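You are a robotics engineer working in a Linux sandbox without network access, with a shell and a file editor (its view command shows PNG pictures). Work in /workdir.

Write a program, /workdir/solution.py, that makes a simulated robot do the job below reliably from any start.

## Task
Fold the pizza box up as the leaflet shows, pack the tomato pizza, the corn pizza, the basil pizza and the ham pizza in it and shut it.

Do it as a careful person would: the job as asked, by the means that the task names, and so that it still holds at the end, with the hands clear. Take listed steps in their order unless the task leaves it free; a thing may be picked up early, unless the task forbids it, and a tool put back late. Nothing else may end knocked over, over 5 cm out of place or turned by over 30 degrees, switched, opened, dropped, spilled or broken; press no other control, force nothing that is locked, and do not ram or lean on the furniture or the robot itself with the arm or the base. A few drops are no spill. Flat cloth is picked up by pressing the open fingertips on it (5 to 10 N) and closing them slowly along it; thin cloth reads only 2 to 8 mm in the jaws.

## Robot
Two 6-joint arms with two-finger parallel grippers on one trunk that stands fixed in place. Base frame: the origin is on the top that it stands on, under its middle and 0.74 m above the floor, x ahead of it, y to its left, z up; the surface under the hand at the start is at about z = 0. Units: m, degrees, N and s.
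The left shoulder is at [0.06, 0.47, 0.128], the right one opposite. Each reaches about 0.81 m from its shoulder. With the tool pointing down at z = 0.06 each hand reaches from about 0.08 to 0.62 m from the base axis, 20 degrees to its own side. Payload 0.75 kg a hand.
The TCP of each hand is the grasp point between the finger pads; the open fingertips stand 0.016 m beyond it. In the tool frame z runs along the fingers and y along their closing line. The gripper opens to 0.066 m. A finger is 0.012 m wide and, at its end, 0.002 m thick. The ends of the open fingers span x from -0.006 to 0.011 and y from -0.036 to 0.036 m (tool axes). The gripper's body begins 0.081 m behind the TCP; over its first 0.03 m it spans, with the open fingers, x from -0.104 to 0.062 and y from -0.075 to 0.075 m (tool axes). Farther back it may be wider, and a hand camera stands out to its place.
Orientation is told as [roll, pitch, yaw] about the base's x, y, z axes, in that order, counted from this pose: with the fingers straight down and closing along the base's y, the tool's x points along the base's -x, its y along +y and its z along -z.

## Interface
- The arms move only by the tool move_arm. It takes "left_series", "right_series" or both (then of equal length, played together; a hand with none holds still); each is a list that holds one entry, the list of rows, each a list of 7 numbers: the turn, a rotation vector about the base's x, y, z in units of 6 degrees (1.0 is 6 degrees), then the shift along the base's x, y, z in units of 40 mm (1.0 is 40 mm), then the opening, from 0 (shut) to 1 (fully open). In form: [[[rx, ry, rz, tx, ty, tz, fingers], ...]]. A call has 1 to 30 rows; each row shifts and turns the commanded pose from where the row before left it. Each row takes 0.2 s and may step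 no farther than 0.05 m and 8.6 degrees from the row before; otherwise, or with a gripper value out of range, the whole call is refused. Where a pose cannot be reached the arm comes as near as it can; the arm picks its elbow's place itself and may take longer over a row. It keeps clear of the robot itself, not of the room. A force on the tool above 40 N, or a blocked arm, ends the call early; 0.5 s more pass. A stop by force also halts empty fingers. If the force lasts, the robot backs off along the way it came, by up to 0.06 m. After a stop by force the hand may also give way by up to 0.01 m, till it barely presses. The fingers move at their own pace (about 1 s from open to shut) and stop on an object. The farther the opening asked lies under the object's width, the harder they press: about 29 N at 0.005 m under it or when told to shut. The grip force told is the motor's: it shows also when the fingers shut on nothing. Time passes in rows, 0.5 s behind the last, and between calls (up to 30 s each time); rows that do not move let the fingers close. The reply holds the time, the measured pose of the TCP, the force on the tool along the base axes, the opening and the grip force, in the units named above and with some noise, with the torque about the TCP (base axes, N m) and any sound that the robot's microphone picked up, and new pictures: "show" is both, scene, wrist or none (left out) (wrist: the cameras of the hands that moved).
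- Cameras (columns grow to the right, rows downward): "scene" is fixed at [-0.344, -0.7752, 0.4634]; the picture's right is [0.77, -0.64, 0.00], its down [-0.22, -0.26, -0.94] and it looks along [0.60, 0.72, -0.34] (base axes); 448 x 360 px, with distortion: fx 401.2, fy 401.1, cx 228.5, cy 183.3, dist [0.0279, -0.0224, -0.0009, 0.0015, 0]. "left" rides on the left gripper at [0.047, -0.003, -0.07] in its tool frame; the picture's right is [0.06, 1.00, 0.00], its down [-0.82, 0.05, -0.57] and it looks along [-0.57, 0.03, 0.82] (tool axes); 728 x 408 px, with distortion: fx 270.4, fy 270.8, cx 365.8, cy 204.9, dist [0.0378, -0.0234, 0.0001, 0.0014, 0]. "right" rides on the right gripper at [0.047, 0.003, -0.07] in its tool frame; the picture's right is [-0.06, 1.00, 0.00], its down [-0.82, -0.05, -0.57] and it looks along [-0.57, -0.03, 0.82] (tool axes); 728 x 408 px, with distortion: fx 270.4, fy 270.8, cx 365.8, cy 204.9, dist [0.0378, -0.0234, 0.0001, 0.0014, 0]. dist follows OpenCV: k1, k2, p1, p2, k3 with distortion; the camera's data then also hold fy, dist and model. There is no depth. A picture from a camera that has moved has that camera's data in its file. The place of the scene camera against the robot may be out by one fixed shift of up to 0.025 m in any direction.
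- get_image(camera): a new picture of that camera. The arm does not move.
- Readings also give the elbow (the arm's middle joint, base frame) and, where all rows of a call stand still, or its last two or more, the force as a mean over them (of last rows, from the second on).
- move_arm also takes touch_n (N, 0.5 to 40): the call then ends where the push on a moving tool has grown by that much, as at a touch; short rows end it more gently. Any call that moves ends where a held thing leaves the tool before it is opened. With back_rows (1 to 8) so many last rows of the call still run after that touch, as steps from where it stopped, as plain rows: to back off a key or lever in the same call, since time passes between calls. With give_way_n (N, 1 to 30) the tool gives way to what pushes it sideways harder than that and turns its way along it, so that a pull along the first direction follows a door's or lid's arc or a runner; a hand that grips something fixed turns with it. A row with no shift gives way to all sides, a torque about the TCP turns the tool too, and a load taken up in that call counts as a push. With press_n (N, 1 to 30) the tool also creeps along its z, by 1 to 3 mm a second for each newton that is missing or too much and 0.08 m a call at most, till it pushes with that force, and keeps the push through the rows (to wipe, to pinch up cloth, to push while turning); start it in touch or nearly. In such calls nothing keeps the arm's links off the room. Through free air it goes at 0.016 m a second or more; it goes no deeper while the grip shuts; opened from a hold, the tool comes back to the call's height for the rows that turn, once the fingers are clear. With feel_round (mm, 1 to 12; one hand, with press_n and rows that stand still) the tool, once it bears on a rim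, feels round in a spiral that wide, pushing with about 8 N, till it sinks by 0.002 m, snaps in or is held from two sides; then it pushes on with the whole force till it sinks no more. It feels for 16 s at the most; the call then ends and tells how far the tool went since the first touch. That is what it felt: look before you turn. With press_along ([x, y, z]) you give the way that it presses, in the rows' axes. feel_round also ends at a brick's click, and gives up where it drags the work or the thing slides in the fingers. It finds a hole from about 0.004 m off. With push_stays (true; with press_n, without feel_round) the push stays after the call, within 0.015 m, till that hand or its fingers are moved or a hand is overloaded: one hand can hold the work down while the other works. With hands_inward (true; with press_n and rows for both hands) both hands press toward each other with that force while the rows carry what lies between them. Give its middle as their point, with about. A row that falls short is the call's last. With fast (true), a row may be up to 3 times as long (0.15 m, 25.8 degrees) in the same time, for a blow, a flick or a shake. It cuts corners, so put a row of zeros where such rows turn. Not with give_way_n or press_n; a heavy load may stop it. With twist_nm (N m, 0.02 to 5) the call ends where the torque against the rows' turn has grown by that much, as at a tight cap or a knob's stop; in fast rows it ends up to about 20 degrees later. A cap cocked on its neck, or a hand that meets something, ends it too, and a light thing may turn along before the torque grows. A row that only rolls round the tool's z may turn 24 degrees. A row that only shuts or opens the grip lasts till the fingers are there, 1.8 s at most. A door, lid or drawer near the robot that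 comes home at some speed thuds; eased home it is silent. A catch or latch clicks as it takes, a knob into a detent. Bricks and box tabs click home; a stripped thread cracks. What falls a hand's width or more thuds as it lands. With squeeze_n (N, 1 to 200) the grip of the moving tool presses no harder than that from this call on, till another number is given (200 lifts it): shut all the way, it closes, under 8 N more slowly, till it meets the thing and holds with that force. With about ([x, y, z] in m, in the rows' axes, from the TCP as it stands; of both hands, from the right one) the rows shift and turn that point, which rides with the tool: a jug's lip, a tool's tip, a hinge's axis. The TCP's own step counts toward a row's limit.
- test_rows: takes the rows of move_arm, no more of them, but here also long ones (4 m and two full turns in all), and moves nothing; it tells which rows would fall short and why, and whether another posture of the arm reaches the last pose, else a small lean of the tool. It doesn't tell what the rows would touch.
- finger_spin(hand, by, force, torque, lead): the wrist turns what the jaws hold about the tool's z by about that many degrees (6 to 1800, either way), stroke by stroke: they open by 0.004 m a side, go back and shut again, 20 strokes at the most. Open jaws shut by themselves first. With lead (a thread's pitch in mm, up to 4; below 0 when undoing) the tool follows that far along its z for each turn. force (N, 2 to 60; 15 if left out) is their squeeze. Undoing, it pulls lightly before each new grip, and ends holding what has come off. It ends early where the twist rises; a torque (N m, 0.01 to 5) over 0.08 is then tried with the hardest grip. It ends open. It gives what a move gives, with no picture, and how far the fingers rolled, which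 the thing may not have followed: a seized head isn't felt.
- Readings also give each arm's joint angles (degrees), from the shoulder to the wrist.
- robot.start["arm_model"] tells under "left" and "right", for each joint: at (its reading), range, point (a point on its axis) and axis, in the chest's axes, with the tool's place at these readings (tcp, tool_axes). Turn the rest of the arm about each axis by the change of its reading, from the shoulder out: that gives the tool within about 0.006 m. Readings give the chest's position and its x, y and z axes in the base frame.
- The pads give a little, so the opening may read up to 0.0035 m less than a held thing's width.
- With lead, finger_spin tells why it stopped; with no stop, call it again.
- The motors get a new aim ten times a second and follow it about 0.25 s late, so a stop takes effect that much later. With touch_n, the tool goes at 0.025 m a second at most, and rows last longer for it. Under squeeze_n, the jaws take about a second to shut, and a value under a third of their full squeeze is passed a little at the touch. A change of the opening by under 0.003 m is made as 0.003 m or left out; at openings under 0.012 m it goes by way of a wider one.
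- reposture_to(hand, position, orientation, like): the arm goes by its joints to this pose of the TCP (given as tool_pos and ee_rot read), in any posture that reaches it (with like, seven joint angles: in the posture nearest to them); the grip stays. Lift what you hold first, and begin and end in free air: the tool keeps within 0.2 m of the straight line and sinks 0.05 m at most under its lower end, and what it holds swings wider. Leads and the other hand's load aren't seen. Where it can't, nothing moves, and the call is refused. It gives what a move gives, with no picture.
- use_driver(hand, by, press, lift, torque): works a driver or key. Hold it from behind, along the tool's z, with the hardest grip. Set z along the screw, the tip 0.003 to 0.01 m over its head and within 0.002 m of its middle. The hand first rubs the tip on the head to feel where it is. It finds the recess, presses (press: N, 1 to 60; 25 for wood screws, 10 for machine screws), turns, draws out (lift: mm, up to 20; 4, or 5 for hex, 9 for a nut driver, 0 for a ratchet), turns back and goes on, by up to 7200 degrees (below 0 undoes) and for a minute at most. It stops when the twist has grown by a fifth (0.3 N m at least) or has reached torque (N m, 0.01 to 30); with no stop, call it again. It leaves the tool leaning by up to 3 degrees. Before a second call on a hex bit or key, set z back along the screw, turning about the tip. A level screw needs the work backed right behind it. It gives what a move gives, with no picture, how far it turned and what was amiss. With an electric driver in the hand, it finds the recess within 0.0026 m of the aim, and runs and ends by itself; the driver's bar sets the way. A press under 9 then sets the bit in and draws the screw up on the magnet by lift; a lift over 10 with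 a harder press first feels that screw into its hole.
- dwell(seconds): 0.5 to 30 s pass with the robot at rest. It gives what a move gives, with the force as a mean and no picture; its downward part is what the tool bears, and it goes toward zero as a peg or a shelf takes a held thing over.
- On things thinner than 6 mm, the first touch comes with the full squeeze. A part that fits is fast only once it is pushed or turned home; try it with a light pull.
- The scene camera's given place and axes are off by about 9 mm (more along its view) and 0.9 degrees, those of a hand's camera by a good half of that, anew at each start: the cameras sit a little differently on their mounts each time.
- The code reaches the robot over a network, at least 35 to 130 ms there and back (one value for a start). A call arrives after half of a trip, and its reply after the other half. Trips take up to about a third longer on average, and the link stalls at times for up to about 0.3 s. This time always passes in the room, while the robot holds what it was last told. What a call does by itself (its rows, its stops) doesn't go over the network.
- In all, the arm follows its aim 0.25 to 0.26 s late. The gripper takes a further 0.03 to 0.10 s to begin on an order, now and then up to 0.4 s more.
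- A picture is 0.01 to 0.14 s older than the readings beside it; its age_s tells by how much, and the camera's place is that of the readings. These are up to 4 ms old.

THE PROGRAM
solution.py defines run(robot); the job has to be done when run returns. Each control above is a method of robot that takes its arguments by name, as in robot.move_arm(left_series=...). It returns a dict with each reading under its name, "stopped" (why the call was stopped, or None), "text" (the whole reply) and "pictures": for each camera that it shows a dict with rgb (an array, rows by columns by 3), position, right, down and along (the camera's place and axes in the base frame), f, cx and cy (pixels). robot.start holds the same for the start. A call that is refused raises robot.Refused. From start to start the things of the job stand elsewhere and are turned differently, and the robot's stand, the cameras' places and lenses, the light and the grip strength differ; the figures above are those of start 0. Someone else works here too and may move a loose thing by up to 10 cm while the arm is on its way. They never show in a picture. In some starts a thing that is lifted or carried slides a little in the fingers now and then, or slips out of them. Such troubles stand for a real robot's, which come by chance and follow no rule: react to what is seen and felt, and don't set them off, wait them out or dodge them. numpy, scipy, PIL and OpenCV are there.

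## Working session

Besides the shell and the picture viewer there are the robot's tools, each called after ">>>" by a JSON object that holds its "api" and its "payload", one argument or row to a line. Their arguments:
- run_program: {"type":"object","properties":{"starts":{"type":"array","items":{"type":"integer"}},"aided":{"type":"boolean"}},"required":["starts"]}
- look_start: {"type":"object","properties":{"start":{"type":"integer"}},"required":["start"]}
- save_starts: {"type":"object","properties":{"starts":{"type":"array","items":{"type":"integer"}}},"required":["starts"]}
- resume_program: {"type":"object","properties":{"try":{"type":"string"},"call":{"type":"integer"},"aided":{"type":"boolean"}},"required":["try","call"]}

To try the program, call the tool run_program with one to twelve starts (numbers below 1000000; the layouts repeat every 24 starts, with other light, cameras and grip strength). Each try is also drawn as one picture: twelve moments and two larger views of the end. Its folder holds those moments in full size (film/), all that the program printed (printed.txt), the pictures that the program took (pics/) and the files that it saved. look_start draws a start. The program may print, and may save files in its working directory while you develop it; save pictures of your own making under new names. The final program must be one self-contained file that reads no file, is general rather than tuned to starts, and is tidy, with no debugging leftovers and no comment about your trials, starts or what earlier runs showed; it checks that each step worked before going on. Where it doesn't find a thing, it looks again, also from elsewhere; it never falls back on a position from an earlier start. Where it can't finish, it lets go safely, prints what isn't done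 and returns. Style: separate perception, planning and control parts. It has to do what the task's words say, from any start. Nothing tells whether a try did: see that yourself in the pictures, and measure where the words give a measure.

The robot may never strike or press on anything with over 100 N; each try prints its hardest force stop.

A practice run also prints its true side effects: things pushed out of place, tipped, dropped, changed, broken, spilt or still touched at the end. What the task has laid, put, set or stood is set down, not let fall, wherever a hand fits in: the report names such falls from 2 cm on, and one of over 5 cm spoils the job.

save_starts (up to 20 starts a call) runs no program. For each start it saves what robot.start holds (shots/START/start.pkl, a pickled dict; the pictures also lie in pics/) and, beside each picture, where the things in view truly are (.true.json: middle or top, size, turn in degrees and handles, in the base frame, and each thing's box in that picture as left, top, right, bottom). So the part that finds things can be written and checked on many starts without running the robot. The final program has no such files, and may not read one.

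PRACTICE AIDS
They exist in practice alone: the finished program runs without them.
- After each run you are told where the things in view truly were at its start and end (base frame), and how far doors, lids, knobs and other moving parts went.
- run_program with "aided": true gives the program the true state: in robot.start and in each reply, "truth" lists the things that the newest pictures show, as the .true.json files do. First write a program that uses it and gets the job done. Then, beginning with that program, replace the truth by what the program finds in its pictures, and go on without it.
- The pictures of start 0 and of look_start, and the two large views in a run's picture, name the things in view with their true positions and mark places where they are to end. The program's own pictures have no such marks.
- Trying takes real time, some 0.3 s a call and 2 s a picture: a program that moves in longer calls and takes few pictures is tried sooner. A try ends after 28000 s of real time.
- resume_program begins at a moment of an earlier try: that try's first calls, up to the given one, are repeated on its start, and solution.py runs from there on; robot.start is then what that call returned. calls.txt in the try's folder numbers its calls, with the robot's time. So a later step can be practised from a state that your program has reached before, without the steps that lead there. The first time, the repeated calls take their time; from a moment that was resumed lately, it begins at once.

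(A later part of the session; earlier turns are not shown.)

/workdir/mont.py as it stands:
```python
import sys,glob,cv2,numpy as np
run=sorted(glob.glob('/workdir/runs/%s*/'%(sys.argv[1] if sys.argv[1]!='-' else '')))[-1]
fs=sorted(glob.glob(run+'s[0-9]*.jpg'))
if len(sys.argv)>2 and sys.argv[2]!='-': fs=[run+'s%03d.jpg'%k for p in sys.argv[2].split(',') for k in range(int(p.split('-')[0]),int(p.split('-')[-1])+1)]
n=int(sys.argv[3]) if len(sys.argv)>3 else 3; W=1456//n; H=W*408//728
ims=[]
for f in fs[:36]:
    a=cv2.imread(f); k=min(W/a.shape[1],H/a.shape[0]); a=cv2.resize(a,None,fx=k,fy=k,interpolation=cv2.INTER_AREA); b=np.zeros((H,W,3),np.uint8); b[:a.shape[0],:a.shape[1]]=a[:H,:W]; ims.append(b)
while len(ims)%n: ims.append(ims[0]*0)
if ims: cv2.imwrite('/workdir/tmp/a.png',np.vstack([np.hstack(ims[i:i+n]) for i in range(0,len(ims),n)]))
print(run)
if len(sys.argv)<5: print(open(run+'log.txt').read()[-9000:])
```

>>> {"api": "resume_program", "payload": {
  "try": "082_start0",
  "call": 28,
  "aided": true
}}

```text
start 0: the program ran to its end; ended at 667 s after 264 calls; force stops 0; side effects: none; picture: runs/083_start0/film.png
truly, at the start (base frame, m): pizza box middle [0.188, 0.071, 0.002], turned 29.0 degrees; tomato pizza middle [0.112, -0.203, 0.021], turned -85.0 degrees; pizza box inside top [0.187, 0.072, 0.003], turned 29.0 degrees; corn pizza middle [0.115, -0.297, 0.021], turned -2.0 degrees; basil pizza middle [0.219, -0.292, 0.021], turned 94.0 degrees; ham pizza middle [0.215, -0.198, 0.021], turned 179.0 degrees; pizza box right lid wing middle [0.164, 0.322, 0.002], turned to 0.0 degrees (shut 90.0, open 0.0); wooden serving board middle [0.165, -0.247, 0.006], turned -88.0 degrees; pizza box right back ear middle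 [0.229, 0.227, 0.002], turned to 0.0 degrees (shut 90.0, open 0.0); leaflet middle [0.462, 0.102, 0.133], turned -88.0 degrees
truly, at the end (base frame, m): pizza box middle [0.203, 0.141, 0.002], turned -5.0 degrees; tomato pizza middle [0.112, -0.203, 0.021], turned -85.0 degrees; pizza box inside top [0.203, 0.142, 0.003], turned -5.0 degrees; corn pizza middle [0.115, -0.297, 0.021], turned -2.0 degrees; basil pizza middle [0.219, -0.292, 0.021], turned 94.0 degrees; ham pizza middle [0.215, -0.198, 0.021], turned 179.0 degrees; wooden serving board middle [0.165, -0.247, 0.006], turned -88.0 degrees; pizza box lid middle [0.224, 0.368, 0.002], turned to 0.0 degrees (shut 90.0, open 0.0); pizza box right back ear middle [0.315, 0.242, 0.026], turned to -34.1 degrees (shut 90.0, open 0.0); pizza box right lid wing middle [0.325, 0.362, 0.002], turned to 0.0 degrees (shut 90.0, open 0.0); pizza box back wall middle [0.214, 0.257, 0.002], turned to -0.1 degrees (shut 90.0, open 0.0); pizza box left back ear middle [0.109, 0.26, 0.026], turned to -36.9 degrees (shut 90.0, open 0.0); pizza box left lid wing middle [0.123, 0.381, 0.002], turned to 0.2 degrees (shut 90.0, open 0.0); pizza box lid flap middle [0.234, 0.474, 0.002], turned to 0.0 degrees (shut 90.0, open 0.0); pizza box inner wall middle [0.19, 0.001, 0.046], turned to 77.8 degrees (shut 90.0, open 0.0); pizza box wall top middle [0.189, 0.0, 0.021], turned to 1.5 degrees (shut 90.0, open 0.0)
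truly, parts that move: pizza box right lid wing turns from 90 (shut) to 0 (open) degrees: 0 at the start, 0 to 0 on the way, 0 at the end; pizza box right back ear turns from 90 (shut) to 0 (open) degrees: 0 at the start, -65.7 to 0.1 on the way, -34.1 at the end; pizza box back wall turns from 90 (shut) to 0 (open) degrees: -0 at the start, -0.4 to 0.3 on the way, -0.1 at the end; pizza box lid turns from 90 (shut) to 0 (open) degrees: 0 at the start, -0.3 to 0.2 on the way, 0 at the end; pizza box right side turns from 90 (shut) to 0 (open) degrees: 0 at the start, 0 to 156.9 on the way, 89.1 at the end; pizza box lid flap turns from 90 (shut) to 0 (open) degrees: 0 at the start, 0 to 0 on the way, 0 at the end; pizza box left lid wing turns from 90 (shut) to 0 (open) degrees: 0 at the start, 0 to 0.2 on the way, 0.2 at the end; pizza box left side turns from 90 (shut) to 0 (open) degrees: 0 at the start, 0 to 157.7 on the way, 87 at the end
```

```bash
cd /workdir; python3 mont.py - - 5
```

```text
/workdir/runs/083_start0/
## 1 fold the side walls
 look 0 c30 L  [192  71] 30 err [-4  2  0] -1  
    touch dz 0.8
 look 1 c42 L  [187  69] 31 err [-5  1  0] -1 fw=19/16 fbe=7/0 
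    touch dz 0.2
    close d=14 slip=11 end=1 L tip [101.1  22.   18.1] miss [12.   2.   0.9] [ 0.7 -0.2  1.7] w 45.2 11.2 f [ 7.   2.5 23.8]
 look 2 c58 L  [184  65] 31 err [-3  1  0] -1 fw=32 fbe=4/0 
    touch dz 0.1
    close d=18 slip=13 end=2 L tip [82.3 21.4  4.6] miss [12.6  1.4  0.1] [ 0.8 -0.3  1.6] w 3.4 2.8 f [ 7.1  4.4 25.9]
 look 3 c77 L  [184  64] 31 err [-4  1  0] -1 fw=77 
    touch dz 0.0
    close d=42 slip=6 end=14 L tip [57.1 20.2  9.7] miss [6.3 0.2 1.2] [ 0.1 -0.4  0.9] w 18.2 8.5 f [ 1.4  0.3 23.8]
 look 4 c94 L  [184  63] 31 err [-4  1  0] -1 fw=92 ffe=-33 fbe=-35 
 look 5 c96 L  [184  63] 31 err [-4  1  0] -1 fw=92 ffe=-33 fbe=-35 
 look 6 c102 L  [194 115] 0 err [-3 -1  0] -1 fw=90 ffe=-33 fbe=-35 
 look 7 c104 L  [195 116] 0 err [-4 -2  0] -1 fw=90 fbe=-35 
    touch dz 0.3
    close d=11 slip=9 end=1 L tip [-101.7   20.4   19.3] miss [-9.4  0.4  1.8] [-0.2 -0.  -1.4] w 46.4 11.5 f [-5.6 -0.  25.8]
 look 8 c117 L  [199 115] -1 err [-4 -2  0] -0 nw=23 fw=90 fbe=-35 
    touch dz 0.1
    close d=15 slip=11 end=2 L tip [-99.3  21.2  18.2] miss [-12.1   1.2   1.7] [ 0.4  0.6 -1.1] w 43.3 10.8 f [-9.1  4.3 27.7]
 look 9 c134 L  [203 115] -1 err [-5 -3  0] -1 nw=36 fw=90 fbe=-35 
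    touch dz 0.1
    close d=21 slip=11 end=4 L tip [-77.7  20.6   5.1] miss [-9.4  0.6  0. ] [ 0.4  0.  -1.8] w 3.4 0.1 f [-9.1  3.8 27.1]
 look 10 c154 L  [210 114] -1 err [-5 -2  0] -0 nw=74 nfe=-2 fw=90 fbe=-35 
    touch dz 0.1
    close d=42 slip=7 end=13 L tip [-56.7  18.7   8.8] miss [-6.9 -1.3  1.2] [ 0.1  0.4 -0.8] w 14.1 1.4 f [-5.9  2.6 25.4]
 look 11 c175 L  [209 114] -1 err [-4 -3  0] -0 nw=93 nfe=-36 nbe=-39/-37 fw=90 fbe=-35 
== checkpoint 1 call 175
## 2 fold the front ears
 look 12 c177 L  [209 114] -1 err [-4 -2  0] -0 nw=93 nbe=-39/-37 fw=90 ffe=-33 fbe=-35 
 look 13 c183 L  [194 114] 0 err [-4 -3  0] -0 nw=93 nbe=-39/-37 fw=89 ffe=-33 fbe=-35 
 look 14 c185 L  [194 113] 0 err [-4 -2  0] -0 nw=93 nfe=-36 nbe=-39/-37 fw=89 fbe=-35 
 look 15 c191 F  [194 113] 0 err [-3 -3 -1] -0 nw=93 nbe=-39/-37 fw=89 ffe=-33 fbe=-35 
 look 16 c199 F  [194 112] 0 err [-3 -2 -1] -0 nw=93 nfe=-37 nbe=-39/-37 fw=87 ffe=90 fbe=-35 
 look 17 c207 F  [195 113] 0 err [-4 -3 -1] -0 nw=88 nfe=90 nbe=-39/-37 fw=87 ffe=90 fbe=-35 
== checkpoint 2 call 210
## 3 crease the front wall
 look 18 c212 L  [196 111] 0 err [-5 -1  0] -0 nw=88 nfe=90 fw=87 ffe=90 fbe=-35 
    touch dz 0.2
 look 19 c224 L  [201 123] -3 err [-3 -2  0] -0 iw=10 nw=88 nfe=90/88 fw=87/92 ffe=90 fbe=-35 
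    touch dz 0.1
 look 20 c236 L  [204 132] -4 err [-4 -2  0] -1 iw=16 nw=88 nfe=89 fw=87/92 ffe=90 fbe=-35 
    touch dz 0.0
    close d=14 slip=5 end=5 L tip [  -2.5 -155.7   18. ] miss [-2.5 -5.6  1.8] [-0.4  0.  -0.6] w 42.2 11.4 f [  2.3 -10.1  20.6]
 look 21 c251 L  [206 139] -4 err [-4 -2  0] -1 iw=32 nw=88 nfe=89 fw=87/91 ffe=90/84 fbe=-35 
    touch dz -0.0
    close d=19 slip=2 end=10 L tip [  -1.2 -135.2    6.7] miss [-1.2 -1.1 -0.4] [ 0.2 -0.2 -0.3] w 10.3 1.7 f [-0.2 -0.4 20.8]
 look 22 c271 L  [205 138] -4 err [-3 -3  0] -1 iw=79/77 nw=88 nfe=89 fw=87/91 ffe=90/84 fbe=-35 
 look 23 c273 L  [206 138] -4 err [-4 -3  0] -1 iw=79/77 nw=87 nfe=89 fw=87/91 ffe=90/84 fbe=-35 
    touch dz -0.0
 look 24 c285 L  [206 142] -5 err [-3 -1  0] -0 FW=21 wt=0/2 iw=79 nw=87 nfe=89 fw=87/89 ffe=90/86 fbe=-35 
== checkpoint 3 call 285
   snap 25 board fbe=-34 nbe=-37 iw=78 fw=89 err [-3 -1  0] -0
   snap 26 board fbe=-34 nbe=-37 iw=78 wt=2 err [-3 -1  0] -0
```

```bash
cd /workdir; ls; wc -l src/*.py dev.py mock.py exp.py; cat src/a_geometry.py src/a_model.py
```

```text
__pycache__
dev.py
exp.py
lib0.py
main.py
mock.py
mont.py
off.py
old
pics
runs
shots
solution.py
src
start0
tmp
vis0.py
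  144 src/a_geometry.py
  105 src/a_model.py
  354 src/b_perception.py
  223 src/d_control.py
  197 src/e_bench.py
  204 src/f_fold.py
   10 src/z_run.py
   89 dev.py
   43 mock.py
  249 exp.py
 1618 total
import re
from typing import NamedTuple

import cv2
import numpy as np
from scipy.optimize import least_squares

MM = 0.001
UP = np.array([0.0, 0.0, 1.0])


# =============================================================== geometry and arm model

def unit(v):
    v = np.asarray(v, float)
    return v / np.linalg.norm(v, axis=-1, keepdims=True)


def rot(vec):
    """Rotation matrix of a rotation vector."""
    return cv2.Rodrigues(np.asarray(vec, float))[0]


def rotvec(mat):
    """Rotation vector of a rotation matrix, exact for small angles too."""
    v = np.array([mat[2, 1] - mat[1, 2], mat[0, 2] - mat[2, 0], mat[1, 0] - mat[0, 1]]) / 2
    sine, cosine = np.linalg.norm(v), (np.trace(mat) - 1) / 2
    if sine < 1e-6:
        return v if cosine > 0 else cv2.Rodrigues(mat)[0].ravel()
    return v * np.arctan2(sine, cosine) / sine


def turn(axis, degrees):
    return rot(unit(axis) * np.radians(degrees))


def nearest_rotation(mat):
    u, _, vt = np.linalg.svd(np.asarray(mat, float))
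    return u @ vt


def from_rpy(rpy):
    """Tool axes (as columns) of a roll, pitch, yaw reading."""
    return (turn(UP, rpy[2]) @ turn([0, 1, 0], rpy[1]) @ turn([1, 0, 0], rpy[0])
            @ np.diag([-1.0, 1.0, -1.0]))


def to_rpy(axes):
    m = axes @ np.diag([-1.0, 1.0, -1.0])
    return np.degrees([np.arctan2(m[2, 1], m[2, 2]), -np.arcsin(m[2, 0]), np.arctan2(m[1, 0], m[0, 0])])


def tool_axes(fingers, camera_side):
    """Tool axes with the fingers along one direction and the camera toward another."""
    z = unit(fingers)
    x = unit(np.asarray(camera_side, float) - z * np.dot(camera_side, z))
    return np.column_stack([x, np.cross(z, x), z])


class Unfinished(Exception):
    """A step that cannot be completed."""


class Stopped(Unfinished):
    """A move that the robot has ended early."""


class ArmModel:
    """Kinematics of one arm, with the corrections that the pictures have shown."""

    JOINTS = [0, 1, 3, 4, 5, 6]
    TIP = np.array([4.0, 0.0, 16.0]) * MM       # middle of the fingertips from the TCP, tool axes
    LINK_MASS = np.array([0.8, 0.32, 0.41, 0.11, 0.65])

    def __init__(self, model, chest):
        self.zero = np.radians(model["at"])[self.JOINTS]
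        self.limits = np.radians(model["range"])[self.JOINTS]
        self.points = np.array(model["point"])[self.JOINTS] + chest
        self.axes = unit(np.array(model["axis"])[self.JOINTS])
        self.tcp = np.array(model["tcp"]) + chest
        self.tcp_axes = nearest_rotation(np.array(model["tool_axes"]).T)
        self.shoulder = self.points[1]
        self.correction = np.zeros(12)          # joint offsets, tip shift, tip turn

    def chain(self, q):
        """TCP, tool axes, joint axes and joint points as the motors would read them."""
        m, t, axes, points = np.eye(3), np.zeros(3), [], []
        for axis, point, angle in zip(self.axes, self.points, q - self.zero):
            axes.append(m @ axis)
            points.append(m @ point + t)
            step = rot(axis * angle)
            t = t + m @ (point - step @ point)
            m = m @ step
        return m @ self.tcp + t, m @ self.tcp_axes, np.array(axes), np.array(points)

    def solve(self, position, axes, q):
        """Joint angles near q for a TCP pose, and whether they reach it."""
        q = np.array(q, float)
        for _ in range(40):
            p, m, ax, pt = self.chain(q)
            miss = np.r_[position - p, 0.2 * rotvec(axes @ m.T)]
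            if np.abs(miss).max() < 1e-5:
                return q, True
            jac = np.r_[np.cross(ax, p - pt).T, 0.2 * ax.T]
            step = np.linalg.solve(jac.T @ jac + 1e-6 * np.eye(6), jac.T @ miss)
            step *= min(1.0, 0.4 / np.abs(step).max())
            q = np.clip(q + step, self.limits[:, 0] + 0.04, self.limits[:, 1] - 0.04)
        return q, False

    def tip(self, q, correction=None):
        """True pose of the fingertips' middle at the joint readings q."""
        c = self.correction if correction is None else correction
        p, m, _, _ = self.chain(q + c[:6])
        return p + m @ (self.TIP + c[6:9]), m @ rot(c[9:])

    def reach(self, position, axes, q):
        """Joint readings at which the fingertips truly have this pose."""
        c = self.correction
        m = axes @ rot(-c[9:])
        q, ok = self.solve(position - m @ (self.TIP + c[6:9]), m, q + c[:6])
        return q - c[:6], ok

    def posture(self, position, axes):
        """Joint readings for a pose of the fingertips, with the elbow up and the wrist not flipped."""
        heading = np.arctan2(*(position - 0.2 * axes[:, 2] - self.shoulder)[1::-1]) * np.sign(self.axes[0, 2])
        for roll in (0, 2, -2):
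            q, ok = self.reach(position, axes, np.array([heading, -0.1, 1.8, 0, 1.3, roll]))
            if ok and q[4] > 0:
                return q
        raise Unfinished(f"no posture reaches {position.round(3)}")

    def weight_torque(self, q):
        p, m, ax, pt = self.chain(q)
        centres = np.vstack([(pt[1:4] + pt[2:5]) / 2, pt[5], p - 0.11 * m[:, 2] - 0.01 * m[:, 0]])
        torque = np.zeros(6)
        for j in range(1, 6):
            lever = self.LINK_MASS[j - 1:] @ (centres[j - 1:] - pt[j])
            torque[j] = np.cross(lever, -9.81 * UP) @ ax[j]
        return torque

    def force_torque(self, q, force, lever):
        """Joint torques that make a point, lever along the closing line, push with this force."""
        p, m, ax, pt = self.chain(q)
        return np.cross(ax, p + m @ (self.TIP + [0, lever, 0]) - pt) @ force


# =============================================================== the box's model

def box_panels():
    """name: (parent, crease's middle, outward direction, convex outline) of the flat blank, in mm.

    The box's frame has x away from the robot's mast, y toward the lid and z up."""
    both = lambda half: half + [(-x, y) for x, y in half[::-1]]
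    panels = {
        "base": (None, (0, 0), (1, 0), both([(86.5, -91.5), (86.5, 91.5)])),
        "front wall": ("base", (0, -91.5), (0, -1), both([(87, -141.5), (87, -91.5)])),
        "wall top": ("front wall", (0, -141.5), (0, -1), both([(84, -148.5), (84, -141.5)])),
        "inner wall": ("wall top", (0, -148.5), (0, -1), both([(81, -198), (84, -148.5)])),
        "back wall": ("base", (0, 91.5), (0, 1), both([(87, 91.5), (87, 141.5)])),
        "lid": ("back wall", (0, 141.5), (0, 1), both([(82, 141.5), (82, 314.7)])),
        "lid flap": ("lid", (0, 314.7), (0, 1), both([(77.5, 314.7), (65.5, 356.5)])),
    }
    for side, s in (("near", -1), ("far", 1)):
        mirrored = lambda outline: [(s * x, y) for x, y in outline]
        panels[f"{side} wall"] = ("base", (s * 86.5, 0), (s, 0),
                                  mirrored([(86.5, -88), (136.5, -88), (136.5, 88), (86.5, 88)]))
        panels[f"{side} front ear"] = (f"{side} wall", (s * 112, -88), (0, -1), mirrored(
            [(89.5, -88), (89.5, -149), (124.5, -149), (134.5, -129), (134.5, -88)]))
        panels[f"{side} back ear"] = (f"{side} wall", (s * 112, 88), (0, 1), mirrored(
            [(89.5, 88), (134.5, 88), (134.5, 125), (125, 144.5), (89.5, 144.5)]))
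        panels[f"{side} wing"] = ("lid", (s * 82, 230), (s, 0), mirrored(
            [(82, 146), (96, 152), (110, 166), (123.7, 192), (123.7, 292), (82, 308)]))
    return panels


def edge_samples(panels, card):
    """Points on both faces' outlines of all panels: panel number, flat place and direction."""
    samples = []
    for number, (_, _, _, outline) in enumerate(panels.values()):
        corners = np.array(outline, float) * MM
        for a, b in zip(corners, np.roll(corners, -1, 0)):
            length = np.linalg.norm(b - a)
            for s in np.arange(3 * MM, length - 2 * MM, 4 * MM):
                point = a + (b - a) * s / length
                on_tab = point[1] < -197 * MM and 28 * MM < abs(point[0]) < 67 * MM
                samples += [(number, [*point, z], [*unit(b - a), 0]) for z in (0, card) if not on_tab]
    return [np.array(column) for column in zip(*samples)]


class Box:
    """The blank as the leaflet draws it."""

    CARD = 3 * MM
    PANELS = box_panels()
    NAMES = list(PANELS)
    EDGE_PANEL, EDGE_POINT, EDGE_ALONG = edge_samples(PANELS, CARD)


def box_frame(place):
    """Origin and axes of the box from its middle and the heading of its lid."""
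    x, y, heading = place
    toward_lid = np.array([np.cos(heading), np.sin(heading), 0.0])
    across = np.cross(toward_lid, UP)
    return np.array([x, y, 0.0]), np.column_stack([across * np.sign(across[0]), toward_lid, UP])


def panel_poses(angles, frame):
    """For each panel the matrix and shift that take its flat points to the base frame."""
    mats, shifts = [], []
    for (parent, middle, outward, _), angle in zip(Box.PANELS.values(), angles):
        if parent is None:
            shift, mat = frame
        else:
            k = Box.NAMES.index(parent)
            hinge = np.array([middle[0] * MM, middle[1] * MM, Box.CARD / 2])
            fold = rot(np.array([outward[1], -outward[0], 0]) * angle)
            mat, shift = mats[k] @ fold, shifts[k] + mats[k] @ (hinge - fold @ hinge)
        mats.append(mat)
        shifts.append(shift)
    return np.array(mats), np.array(shifts)


def carried(poses, panel, flat):
    return np.einsum("nij,nj->ni", poses[0][panel], flat) + poses[1][panel]


def borne_by(*names):
    """Marks the panels of these names and those that hang on them."""
    marks = np.zeros(len(Box.NAMES), bool)
    for k, (panel, (parent, *_)) in enumerate(Box.PANELS.items()):
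        marks[k] = panel in names or (parent is not None and marks[Box.NAMES.index(parent)])
    return marks


def box_covers(poses, eye, points, which=None):
    """Whether the rays from the eye through the points meet the card (of the marked panels)."""
    covered = np.zeros(len(points), bool)
    for k, (mat, shift, (_, _, _, outline)) in enumerate(zip(*poses, Box.PANELS.values())):
        if which is not None and not which[k]:
            continue
        start, rays = (eye - shift) @ mat, (points - eye) @ mat
        corners = np.array(outline) * MM
        inward = (np.roll(corners, -1, 0) - corners)[:, ::-1] * [-1, 1]
        inward *= np.sign(((corners.mean(0) - corners) * inward).sum(1))[:, None]
        for z in np.linspace(0, Box.CARD, 3):
            far = (z - start[2]) / (rays[:, 2] + 1e-12)
            hit = start[:2] + rays[:, :2] * far[:, None]
            covered |= (far > 0) & (hit @ inward.T >= (corners * inward).sum(1)).all(1)
    return covered
```

```bash
cd /workdir; cat src/b_perception.py
```

```text
# =============================================================== perception

def brownness(rgb):
    return (rgb[..., 0] - rgb[..., 2]) / (rgb.sum(-1) + 12)


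def is_card(rgb):
    return (brownness(rgb) > 0.063) & (rgb.mean(-1) > 36) & (rgb[..., 0] < 1.32 * rgb[..., 1])


def is_pale(rgb):
    return (brownness(rgb) < 0.047) & (rgb.mean(-1) > 80)


def card_map(rgb):
    """1 where the picture shows card, -1 where it shows something pale, and 0 elsewhere."""
    return is_card(rgb).astype(np.float32) - is_pale(rgb)


def table_colour(picture):
    """The colour in which a camera shows the pale table."""
    rgb = np.asarray(picture["rgb"], float).reshape(-1, 3)
    plain = rgb[brownness(rgb) < 0.09]
    light = plain.mean(1)
    return np.median(plain[light > 0.7 * np.percentile(light, 95)], 0)


class View:
    """A picture with the lens and the pose of its camera (axes: right, down, along as columns).

    Its colours are balanced so that the table shows as a grey of 170."""

    def __init__(self, picture, white):
        self.position = np.array(picture["position"], float)
        self.axes = nearest_rotation(np.column_stack([picture[k] for k in ("right", "down", "along")]))
        self.focal = np.array([picture["f"], picture.get("fy", picture["f"])], float)
        self.centre = np.array([picture["cx"], picture["cy"]], float)
        self.dist = np.array(picture.get("dist", np.zeros(5)), float)
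        self.rgb = cv2.GaussianBlur((picture["rgb"] * (170 / white)).astype(np.float32), (0, 0), 0.7)
        self.marks = card_map(self.rgb)

    def at(self, position, axes):
        view = object.__new__(View)
        vars(view).update(vars(self), position=position, axes=axes)
        return view

    def nudged(self, change):
        """The view turned by change[:3] about its own place and shifted by change[3:]."""
        return self.at(self.position + change[3:], rot(change[:3]) @ self.axes)

    def project(self, points):
        local = (points - self.position) @ self.axes
        depth = np.maximum(local[..., 2], 1e-3)
        x, y = local[..., 0] / depth, local[..., 1] / depth
        k1, k2, p1, p2, k3 = self.dist
        r2 = np.minimum(x * x + y * y, 3.0)
        gain = 1 + r2 * (k1 + r2 * (k2 + r2 * k3))
        u = x * gain + 2 * p1 * x * y + p2 * (r2 + 2 * x * x)
        v = y * gain + p1 * (r2 + 2 * y * y) + 2 * p2 * x * y
        pixels = np.stack([u, v], -1) * self.focal + self.centre
        return np.where(((r2 < 3.0) & (depth > 5e-3))[..., None], pixels, -1e4)

    def rays(self, pixels):
        """Directions of the rays through pixels, scaled to a depth of one."""
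        matrix = np.array([[self.focal[0], 0, self.centre[0]], [0, self.focal[1], self.centre[1]], [0, 0, 1]])
        flat = cv2.undistortPoints(np.asarray(pixels, float).reshape(-1, 1, 2), matrix, self.dist)[:, 0]
        return np.column_stack([flat, np.ones(len(flat))]) @ self.axes.T

    def shows(self, pixels, margin=4):
        return ((pixels > margin) & (pixels < np.array(self.rgb.shape[1::-1]) - 1 - margin)).all(-1)

    def sample(self, pixels, image=None):
        pixels = pixels.astype(np.float32)
        return cv2.remap(self.rgb if image is None else image, pixels[..., 0], pixels[..., 1],
                         cv2.INTER_LINEAR, borderValue=(np.nan,) * 3)

    def across(self, points, along, outward):
        """Pixels of edge points, and the unit normals of their edges in the picture."""
        pixels = self.project(points)
        tangent = self.project(points + 0.2 * MM * along) - pixels
        normal = tangent[:, ::-1] * [-1, 1] / (np.linalg.norm(tangent, axis=1, keepdims=True) + 1e-12)
        side = ((self.project(points + 0.2 * MM * outward) - pixels) * normal).sum(1)
        return pixels, normal * np.where(side < 0, -1, 1)[:, None]


def peak_offsets(strength, offsets):
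    """Sub-pixel place and height of the highest peak in each row."""
    strength = np.clip(np.nan_to_num(strength), 0, None)
    near = np.abs(offsets[None] - offsets[strength.argmax(1)][:, None]) <= 1.5
    weight = near * strength ** 2
    return (weight * offsets).sum(1) / (weight.sum(1) + 1e-12), strength.max(1)


# Outline of a finger as its own camera sees it: from the tip's middle, tool axes, fingers shut.
FINGER_EDGE = np.array([[12.53, 16.77, -40], [4.93, 0.1, -1.6], [-4.93, -0.25, -2.4], [-19.04, 3.67, -40]]) * MM


def fit_mount(shots):
    """Pose of a hand's camera from the fingertips, out of [(view in tip axes, opening)]."""
    points, along = [], []
    for k, (first, last, count) in enumerate(((0.3, 0.95, 14), (0.25, 0.75, 6), (0.05, 0.7, 14))):
        edge = FINGER_EDGE[k + 1] - FINGER_EDGE[k]
        points += [FINGER_EDGE[k] + share * edge for share in np.linspace(first, last, count)]
        along += [unit(edge)] * count
    points, along, change = np.array(points), np.array(along), np.zeros(6)
    outward = np.array([[1, 0, 1]] * 14 + [[0, -1, 0]] * 6 + [[0, -1, 0]] * 14, float)
    for reach in (35, 25, 15, 8, 4, 3, 3):
        found = []
        for view, opening in shots:
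            for side in (1, -1):
                flip = np.array([1, side, 1])
                edge = (points + [0, opening / 2, 0]) * flip
                pixels, normal = view.nudged(change).across(edge, along * flip, outward * flip)
                offsets = np.arange(-reach, reach + 0.1, 0.25)
                red = view.sample(pixels[:, None] + normal[:, None] * offsets[:, None])[..., 0]
                shift, height = peak_offsets((red[:, 4:] - red[:, :-4]) * (red[:, :-4] < 110), offsets[2:-2])
                keep = height > 6
                found.append((view, edge[keep], (pixels + normal * shift[:, None])[keep], normal[keep]))

        def misses(x):
            return np.concatenate([((v.nudged(x).project(p) - t) * n).sum(1) for v, p, t, n in found]
                                  + [x / np.array([20, 20, 20, 12, 12, 12]) / MM])
        change = least_squares(misses, change, loss="soft_l1", f_scale=0.5, x_scale=MM).x
    view = shots[0][0].nudged(change)
    return (view.position, view.axes), np.mean(np.abs(misses(change)[:-6]) < 0.8)


def silhouette(eye, frame, angles, chosen=slice(None)):
    """Samples of the box's outline as seen from the eye: panel, flat place, point, tangent and way out."""
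    poses = panel_poses(angles, frame)
    panel, flat = Box.EDGE_PANEL[chosen], Box.EDGE_POINT[chosen]
    points = carried(poses, panel, flat)
    tangent = np.einsum("nij,nj->ni", poses[0][panel], Box.EDGE_ALONG[chosen])
    outward = np.cross(tangent, unit(points - eye))
    keep = np.linalg.norm(outward, axis=1) > 0.2
    outward = unit(outward + 1e-12)
    covered = lambda mm: box_covers(poses, eye, points + outward * mm * MM)
    left, right = covered(0.3), covered(-0.3)
    outward *= np.where(left, -1, 1)[:, None]
    keep &= (left != right) & ~covered(1.5) & ~covered(4.0)
    return [column[keep] for column in (panel, flat, points, tangent, outward)]


def box_edges(view, frame, angles):
    """The part of the box's outline that is in view: panel, flat place, pixel and outward normal."""
    shown = view.shows(view.project(carried(panel_poses(angles, frame), Box.EDGE_PANEL, Box.EDGE_POINT)))
    panel, flat, *edge = silhouette(view.position, frame, angles, shown)
    return (panel, flat, *view.across(*edge))


def edge_strength(view, pixels, normal, reach):
    """How much each offset along the normals looks like a step from card, or its dark cut edge, to table."""
    offsets = np.arange(-reach - 9, reach + 4.1, 0.5)
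    rgb = view.sample(pixels[:, None] + normal[:, None] * offsets[:, None])
    matter = np.clip(np.maximum(brownness(rgb) / 0.13, (95 - rgb.mean(-1)) / 45), 0, 1)
    card, pale = is_card(rgb), is_pale(rgb)
    good = (card[:, :-22] | card[:, 5:-17] | card[:, 10:-12]) & ~pale[:, 10:-12] & pale[:, 22:]
    return np.nan_to_num((matter[:, 14:-8] - matter[:, 18:-4]) * good), offsets[16:-6]


def search_place(view, place, angles, radius, degrees, skipped=borne_by()):
    """The place around this one at which the box's outline parts card from table best, and how well."""
    marks = cv2.GaussianBlur(view.marks, (0, 0), 2)
    place, best = np.array(place, float), 0.0
    for grid, turns, band in ((8 * MM, np.arange(-degrees, degrees + 1, 3.0), 9 * MM), (2.5 * MM, range(-3, 4), 4 * MM)):
        panel, _, points, _, outward = silhouette(view.position, box_frame(place), angles)
        keep = np.flatnonzero(~skipped[panel])[::3]
        probes = np.stack([points[keep] - band * outward[keep], points[keep] + band * outward[keep]])
        steps = np.arange(-np.ceil(radius / grid), np.ceil(radius / grid) + 1) * grid
        shifts = np.array([(x, y, 0) for x in steps for y in steps if np.hypot(x, y) < radius + grid])
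        pivot, found = points.mean(0) * [1, 1, 0], []
        for angle in turns:
            spin = turn(UP, angle)
            inner, outer = (np.nan_to_num(view.sample(view.project(side + shifts[:, None]), marks))
                            for side in (probes - pivot) @ spin.T + pivot)
            scores = (inner.clip(0) * (-outer).clip(0) + 0.3 * (inner.clip(max=0) - outer.clip(0))).sum(1)
            middle = spin @ ([*place[:2], 0] - pivot) + pivot + shifts[scores.argmax()]
            found.append((scores.max(), *middle[:2], place[2] + np.radians(angle)))
        best, *place = max(found)
        radius = 8 * MM
    return np.array(place), best


def scan_crease(view, frame, angles, name, believed, doubt):
    """The angle of one crease at which its panels cover the most card and the least table."""
    k, moving, angles = Box.NAMES.index(name), borne_by(name), angles.copy()
    marks = view.marks[::3, ::3]
    rows, columns = np.nonzero(marks)
    points, marks = view.position + view.rays(np.column_stack([columns, rows]) * 3), marks[rows, columns]
    poses = panel_poses(angles, frame)
    hinge = carried(poses, [k], np.array([[*Box.PANELS[name][1], 0]]) * MM)[0] - view.position
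    near = np.linalg.norm(np.cross(unit(points - view.position), hinge), axis=1) < 0.26
    keep = near & ~box_covers(poses, view.position, points, ~moving)
    trials, scores = believed + np.radians(np.arange(-99, 100, 3.0)), []
    trials = trials[(np.abs(trials - believed) <= 3.5 * doubt) & (trials > np.radians(-60 if "ear" in name else -3))]
    for angles[k] in trials:
        scores.append(marks[keep][box_covers(panel_poses(angles, frame), view.position, points[keep], moving)].sum())
    scores = np.array(scores) - 12 * np.log1p(((trials - believed) / doubt) ** 2)
    return trials[scores.argmax()]


class World:
    """Kalman filter over both arms' corrections, the box's place and its creases' angles."""

    ARM_DOUBT = np.r_[np.radians([1.0, 0.6, 0.6, 3.0, 1.5, 1.5]), [0.7 * MM] * 3, np.radians([0.4] * 3)]
    ARM_DRIFT = 0.04 * ARM_DOUBT
    VIEW_DOUBT = np.r_[np.radians([0.15] * 3), [0.6 * MM] * 3]
    SLOTS = {"left": slice(0, 12), "right": slice(12, 24)}
    PLACE = slice(24, 27)
    CREASES = slice(27, None)

    def __init__(self, hands):
        self.hands = hands
        self.state = np.zeros(27 + len(Box.NAMES))
        self.doubt = np.diag(np.r_[self.ARM_DOUBT, self.ARM_DOUBT, np.full(3 + len(Box.NAMES), 1e-4)] ** 2)

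    @property
    def place(self):
        return self.state[self.PLACE].copy()

    @property
    def angles(self):
        return self.state[self.CREASES].copy()

    def frame(self):
        return box_frame(self.place)

    def angle(self, name):
        return float(np.degrees(self.angles[Box.NAMES.index(name)]))

    def expect(self, name, degrees, doubt):
        """Sets what a crease is believed to stand at."""
        k = 27 + Box.NAMES.index(name)
        self.doubt[k, :] = self.doubt[:, k] = 0
        self.state[k], self.doubt[k, k] = np.radians(degrees), np.radians(doubt) ** 2

    def loosen(self, shift, degrees, place=None):
        """The box may have moved by this much, from its last place or from a new one."""
        self.doubt[self.PLACE, self.PLACE] += np.diag([shift, shift, np.radians(degrees)]) ** 2
        if place is not None:
            self.state[self.PLACE] = place

    def camera(self, hand, state):
        """Pose of a hand's camera, carried along as if the box stood at the present estimate."""
        position, axes = hand.model.tip(hand.q, state[self.SLOTS[hand.name]])
        position, axes = position + axes @ hand.mount[0], axes @ hand.mount[1]
        back = rot(UP * (self.state[26] - state[26]))
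        return back @ (position - [*state[24:26], 0]) + [*self.state[24:26], 0], back @ axes

    def view(self, hand, picture):
        return View(picture, hand.white).at(*self.camera(hand, self.state))

    def take(self, gain, change, shrink):
        """The Kalman update; the hands get their new corrections."""
        self.state = self.state + gain @ change
        self.doubt = self.doubt - gain @ shrink @ gain.T
        for name, hand in self.hands.items():
            hand.correct(self.state[self.SLOTS[name]].copy())

    def touched(self, hand, lever, height):
        """A fingertip, lever along the closing line, rests on something at this height."""
        def tip_height(state):
            position, axes = hand.model.tip(hand.q, state[self.SLOTS[hand.name]])
            return position[2] + lever * axes[2, 1]
        now = tip_height(self.state)
        link = np.array([[(tip_height(self.state + 1e-5 * e) - now) / 1e-5 for e in np.eye(len(self.state))]])
        spread = link @ self.doubt @ link.T + (0.5 * MM) ** 2
        if abs(height - now) < 5 * MM:
            self.take(self.doubt @ link.T / spread, np.array([height - now]), spread)

    def observe(self, hand, picture):
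        """Takes in a picture and tells whether it shows the box, at its place or moved."""
        slot = self.SLOTS[hand.name]
        self.doubt[slot, slot] += np.diag(self.ARM_DRIFT ** 2)
        state, doubt = self.state, self.doubt
        for shift, degrees in ((0, 0), (8 * MM, 2), (45 * MM, 12)):
            self.state, self.doubt = state.copy(), doubt.copy()
            self.loosen(shift, degrees)
            if self.update(hand, self.view(hand, picture)):
                return True
        self.state, self.doubt = state, doubt
        return False

    def link(self, hand, view):
        """How the view and the creases change with the state, and the inverse of their covariance."""
        count = len(Box.NAMES)
        link = np.zeros((6 + count, len(self.state)))
        link[6:, self.CREASES] = np.eye(count)
        for k in range(27):
            position, axes = self.camera(hand, self.state + 1e-5 * np.eye(len(self.state))[k])
            link[:6, k] = np.r_[rotvec(axes @ view.axes.T), position - view.position] / 1e-5
        return link, np.linalg.inv(link @ self.doubt @ link.T + np.diag(np.r_[self.VIEW_DOUBT, np.zeros(count)] ** 2))

    def update(self, hand, view):
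        """Searches as widely as the doubts ask, fits, and takes the result if the picture bears it out."""
        doubts = np.sqrt(np.diag(self.doubt))
        unsure = [name for name, doubt in zip(Box.NAMES, doubts[self.CREASES]) if doubt > np.radians(6)]
        skipped = borne_by(*unsure)
        variance = np.diag(np.linalg.inv(self.link(hand, view)[1]))
        spread = np.sqrt(variance[3:5].max() + 0.2 ** 2 * variance[:2].max())
        change = np.zeros(6 + len(Box.NAMES))
        if spread > 4 * MM:
            degrees = 3 * min(12, np.ceil(np.degrees(np.sqrt(variance[2]))))
            place = search_place(view, self.place, self.angles, min(3 * spread, 0.13), degrees, skipped)[0]
            if doubts[self.PLACE][0] > 20 * MM:
                self.state[self.PLACE] = place
            change[2] = self.place[2] - place[2]
            change[3:6] = rot(change[:3]) @ (view.position - [*place[:2], 0]) + [*self.place[:2], 0] - view.position
        if unsure:
            change = self.fit(view, change, self.link(hand, view)[1], (16, 8, 4), skipped)[0]
            for name in unsure:
                doubt = doubts[self.CREASES][Box.NAMES.index(name)]
                angle = scan_crease(view.nudged(change[:6]), self.frame(), self.angles, name,
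                                    np.radians(self.angle(name)), doubt)
                self.expect(name, np.degrees(angle), np.degrees(doubt))
            change[6:] = 0
        link, prior = self.link(hand, view)
        change, seen, borne_out = self.fit(view, change, prior, (10 if unsure else 16, 8, 4, 3, 3))
        if not borne_out or change @ prior @ change > 45:
            return False
        self.take(self.doubt @ link.T @ prior, change, np.linalg.inv(prior) - np.linalg.inv(prior + seen))
        return True

    def fit(self, view, change, prior, reaches, skipped=borne_by()):
        """The change of the view and of the creases that lays the box's outline on the picture's.

        Also gives the information in the picture, and whether it bears the outline out."""
        frame, angles = self.frame(), self.angles
        for reach in reaches:
            panel, flat, pixels, normal = box_edges(view.nudged(change[:6]), frame, angles + change[6:])
            if len(panel) < 12:
                return change, None, False
            inner, outer = view.sample(np.stack([pixels - 5 * normal, pixels + 5 * normal]), view.marks)
            shift, height = peak_offsets(*edge_strength(view, pixels, normal, reach))
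            ok = (height > 0.2) & ~skipped[panel]
            if ok.sum() < 12:
                return change, None, False
            panel, flat, target, normal = panel[ok], flat[ok], (pixels + normal * shift[:, None])[ok], normal[ok]

            def misses(x):
                points = carried(panel_poses(angles + x[6:], frame), panel, flat)
                return ((view.nudged(x[:6]).project(points) - target) * normal).sum(1)
            miss = misses(change)
            jac = np.column_stack([(misses(change + 1e-5 * e) - miss) / 1e-5 for e in np.eye(len(change))])
            for k in range(5):
                weight = 0.7 / (1 + (miss / (reach if k < 2 else max(0.5, reach / 8))) ** 2)
                seen = jac.T @ (jac * weight[:, None])
                change = change - np.linalg.solve(seen + prior, jac.T @ (weight * miss) + prior @ change)
                miss = misses(change)
        good, bad = (np.abs(miss) < 1.5).sum(), ((inner < -0.5) | (outer > 0.5)).sum()
        World.counts = good, bad
        return change, seen, good >= 25 and bad < 3 + 0.15 * good
```

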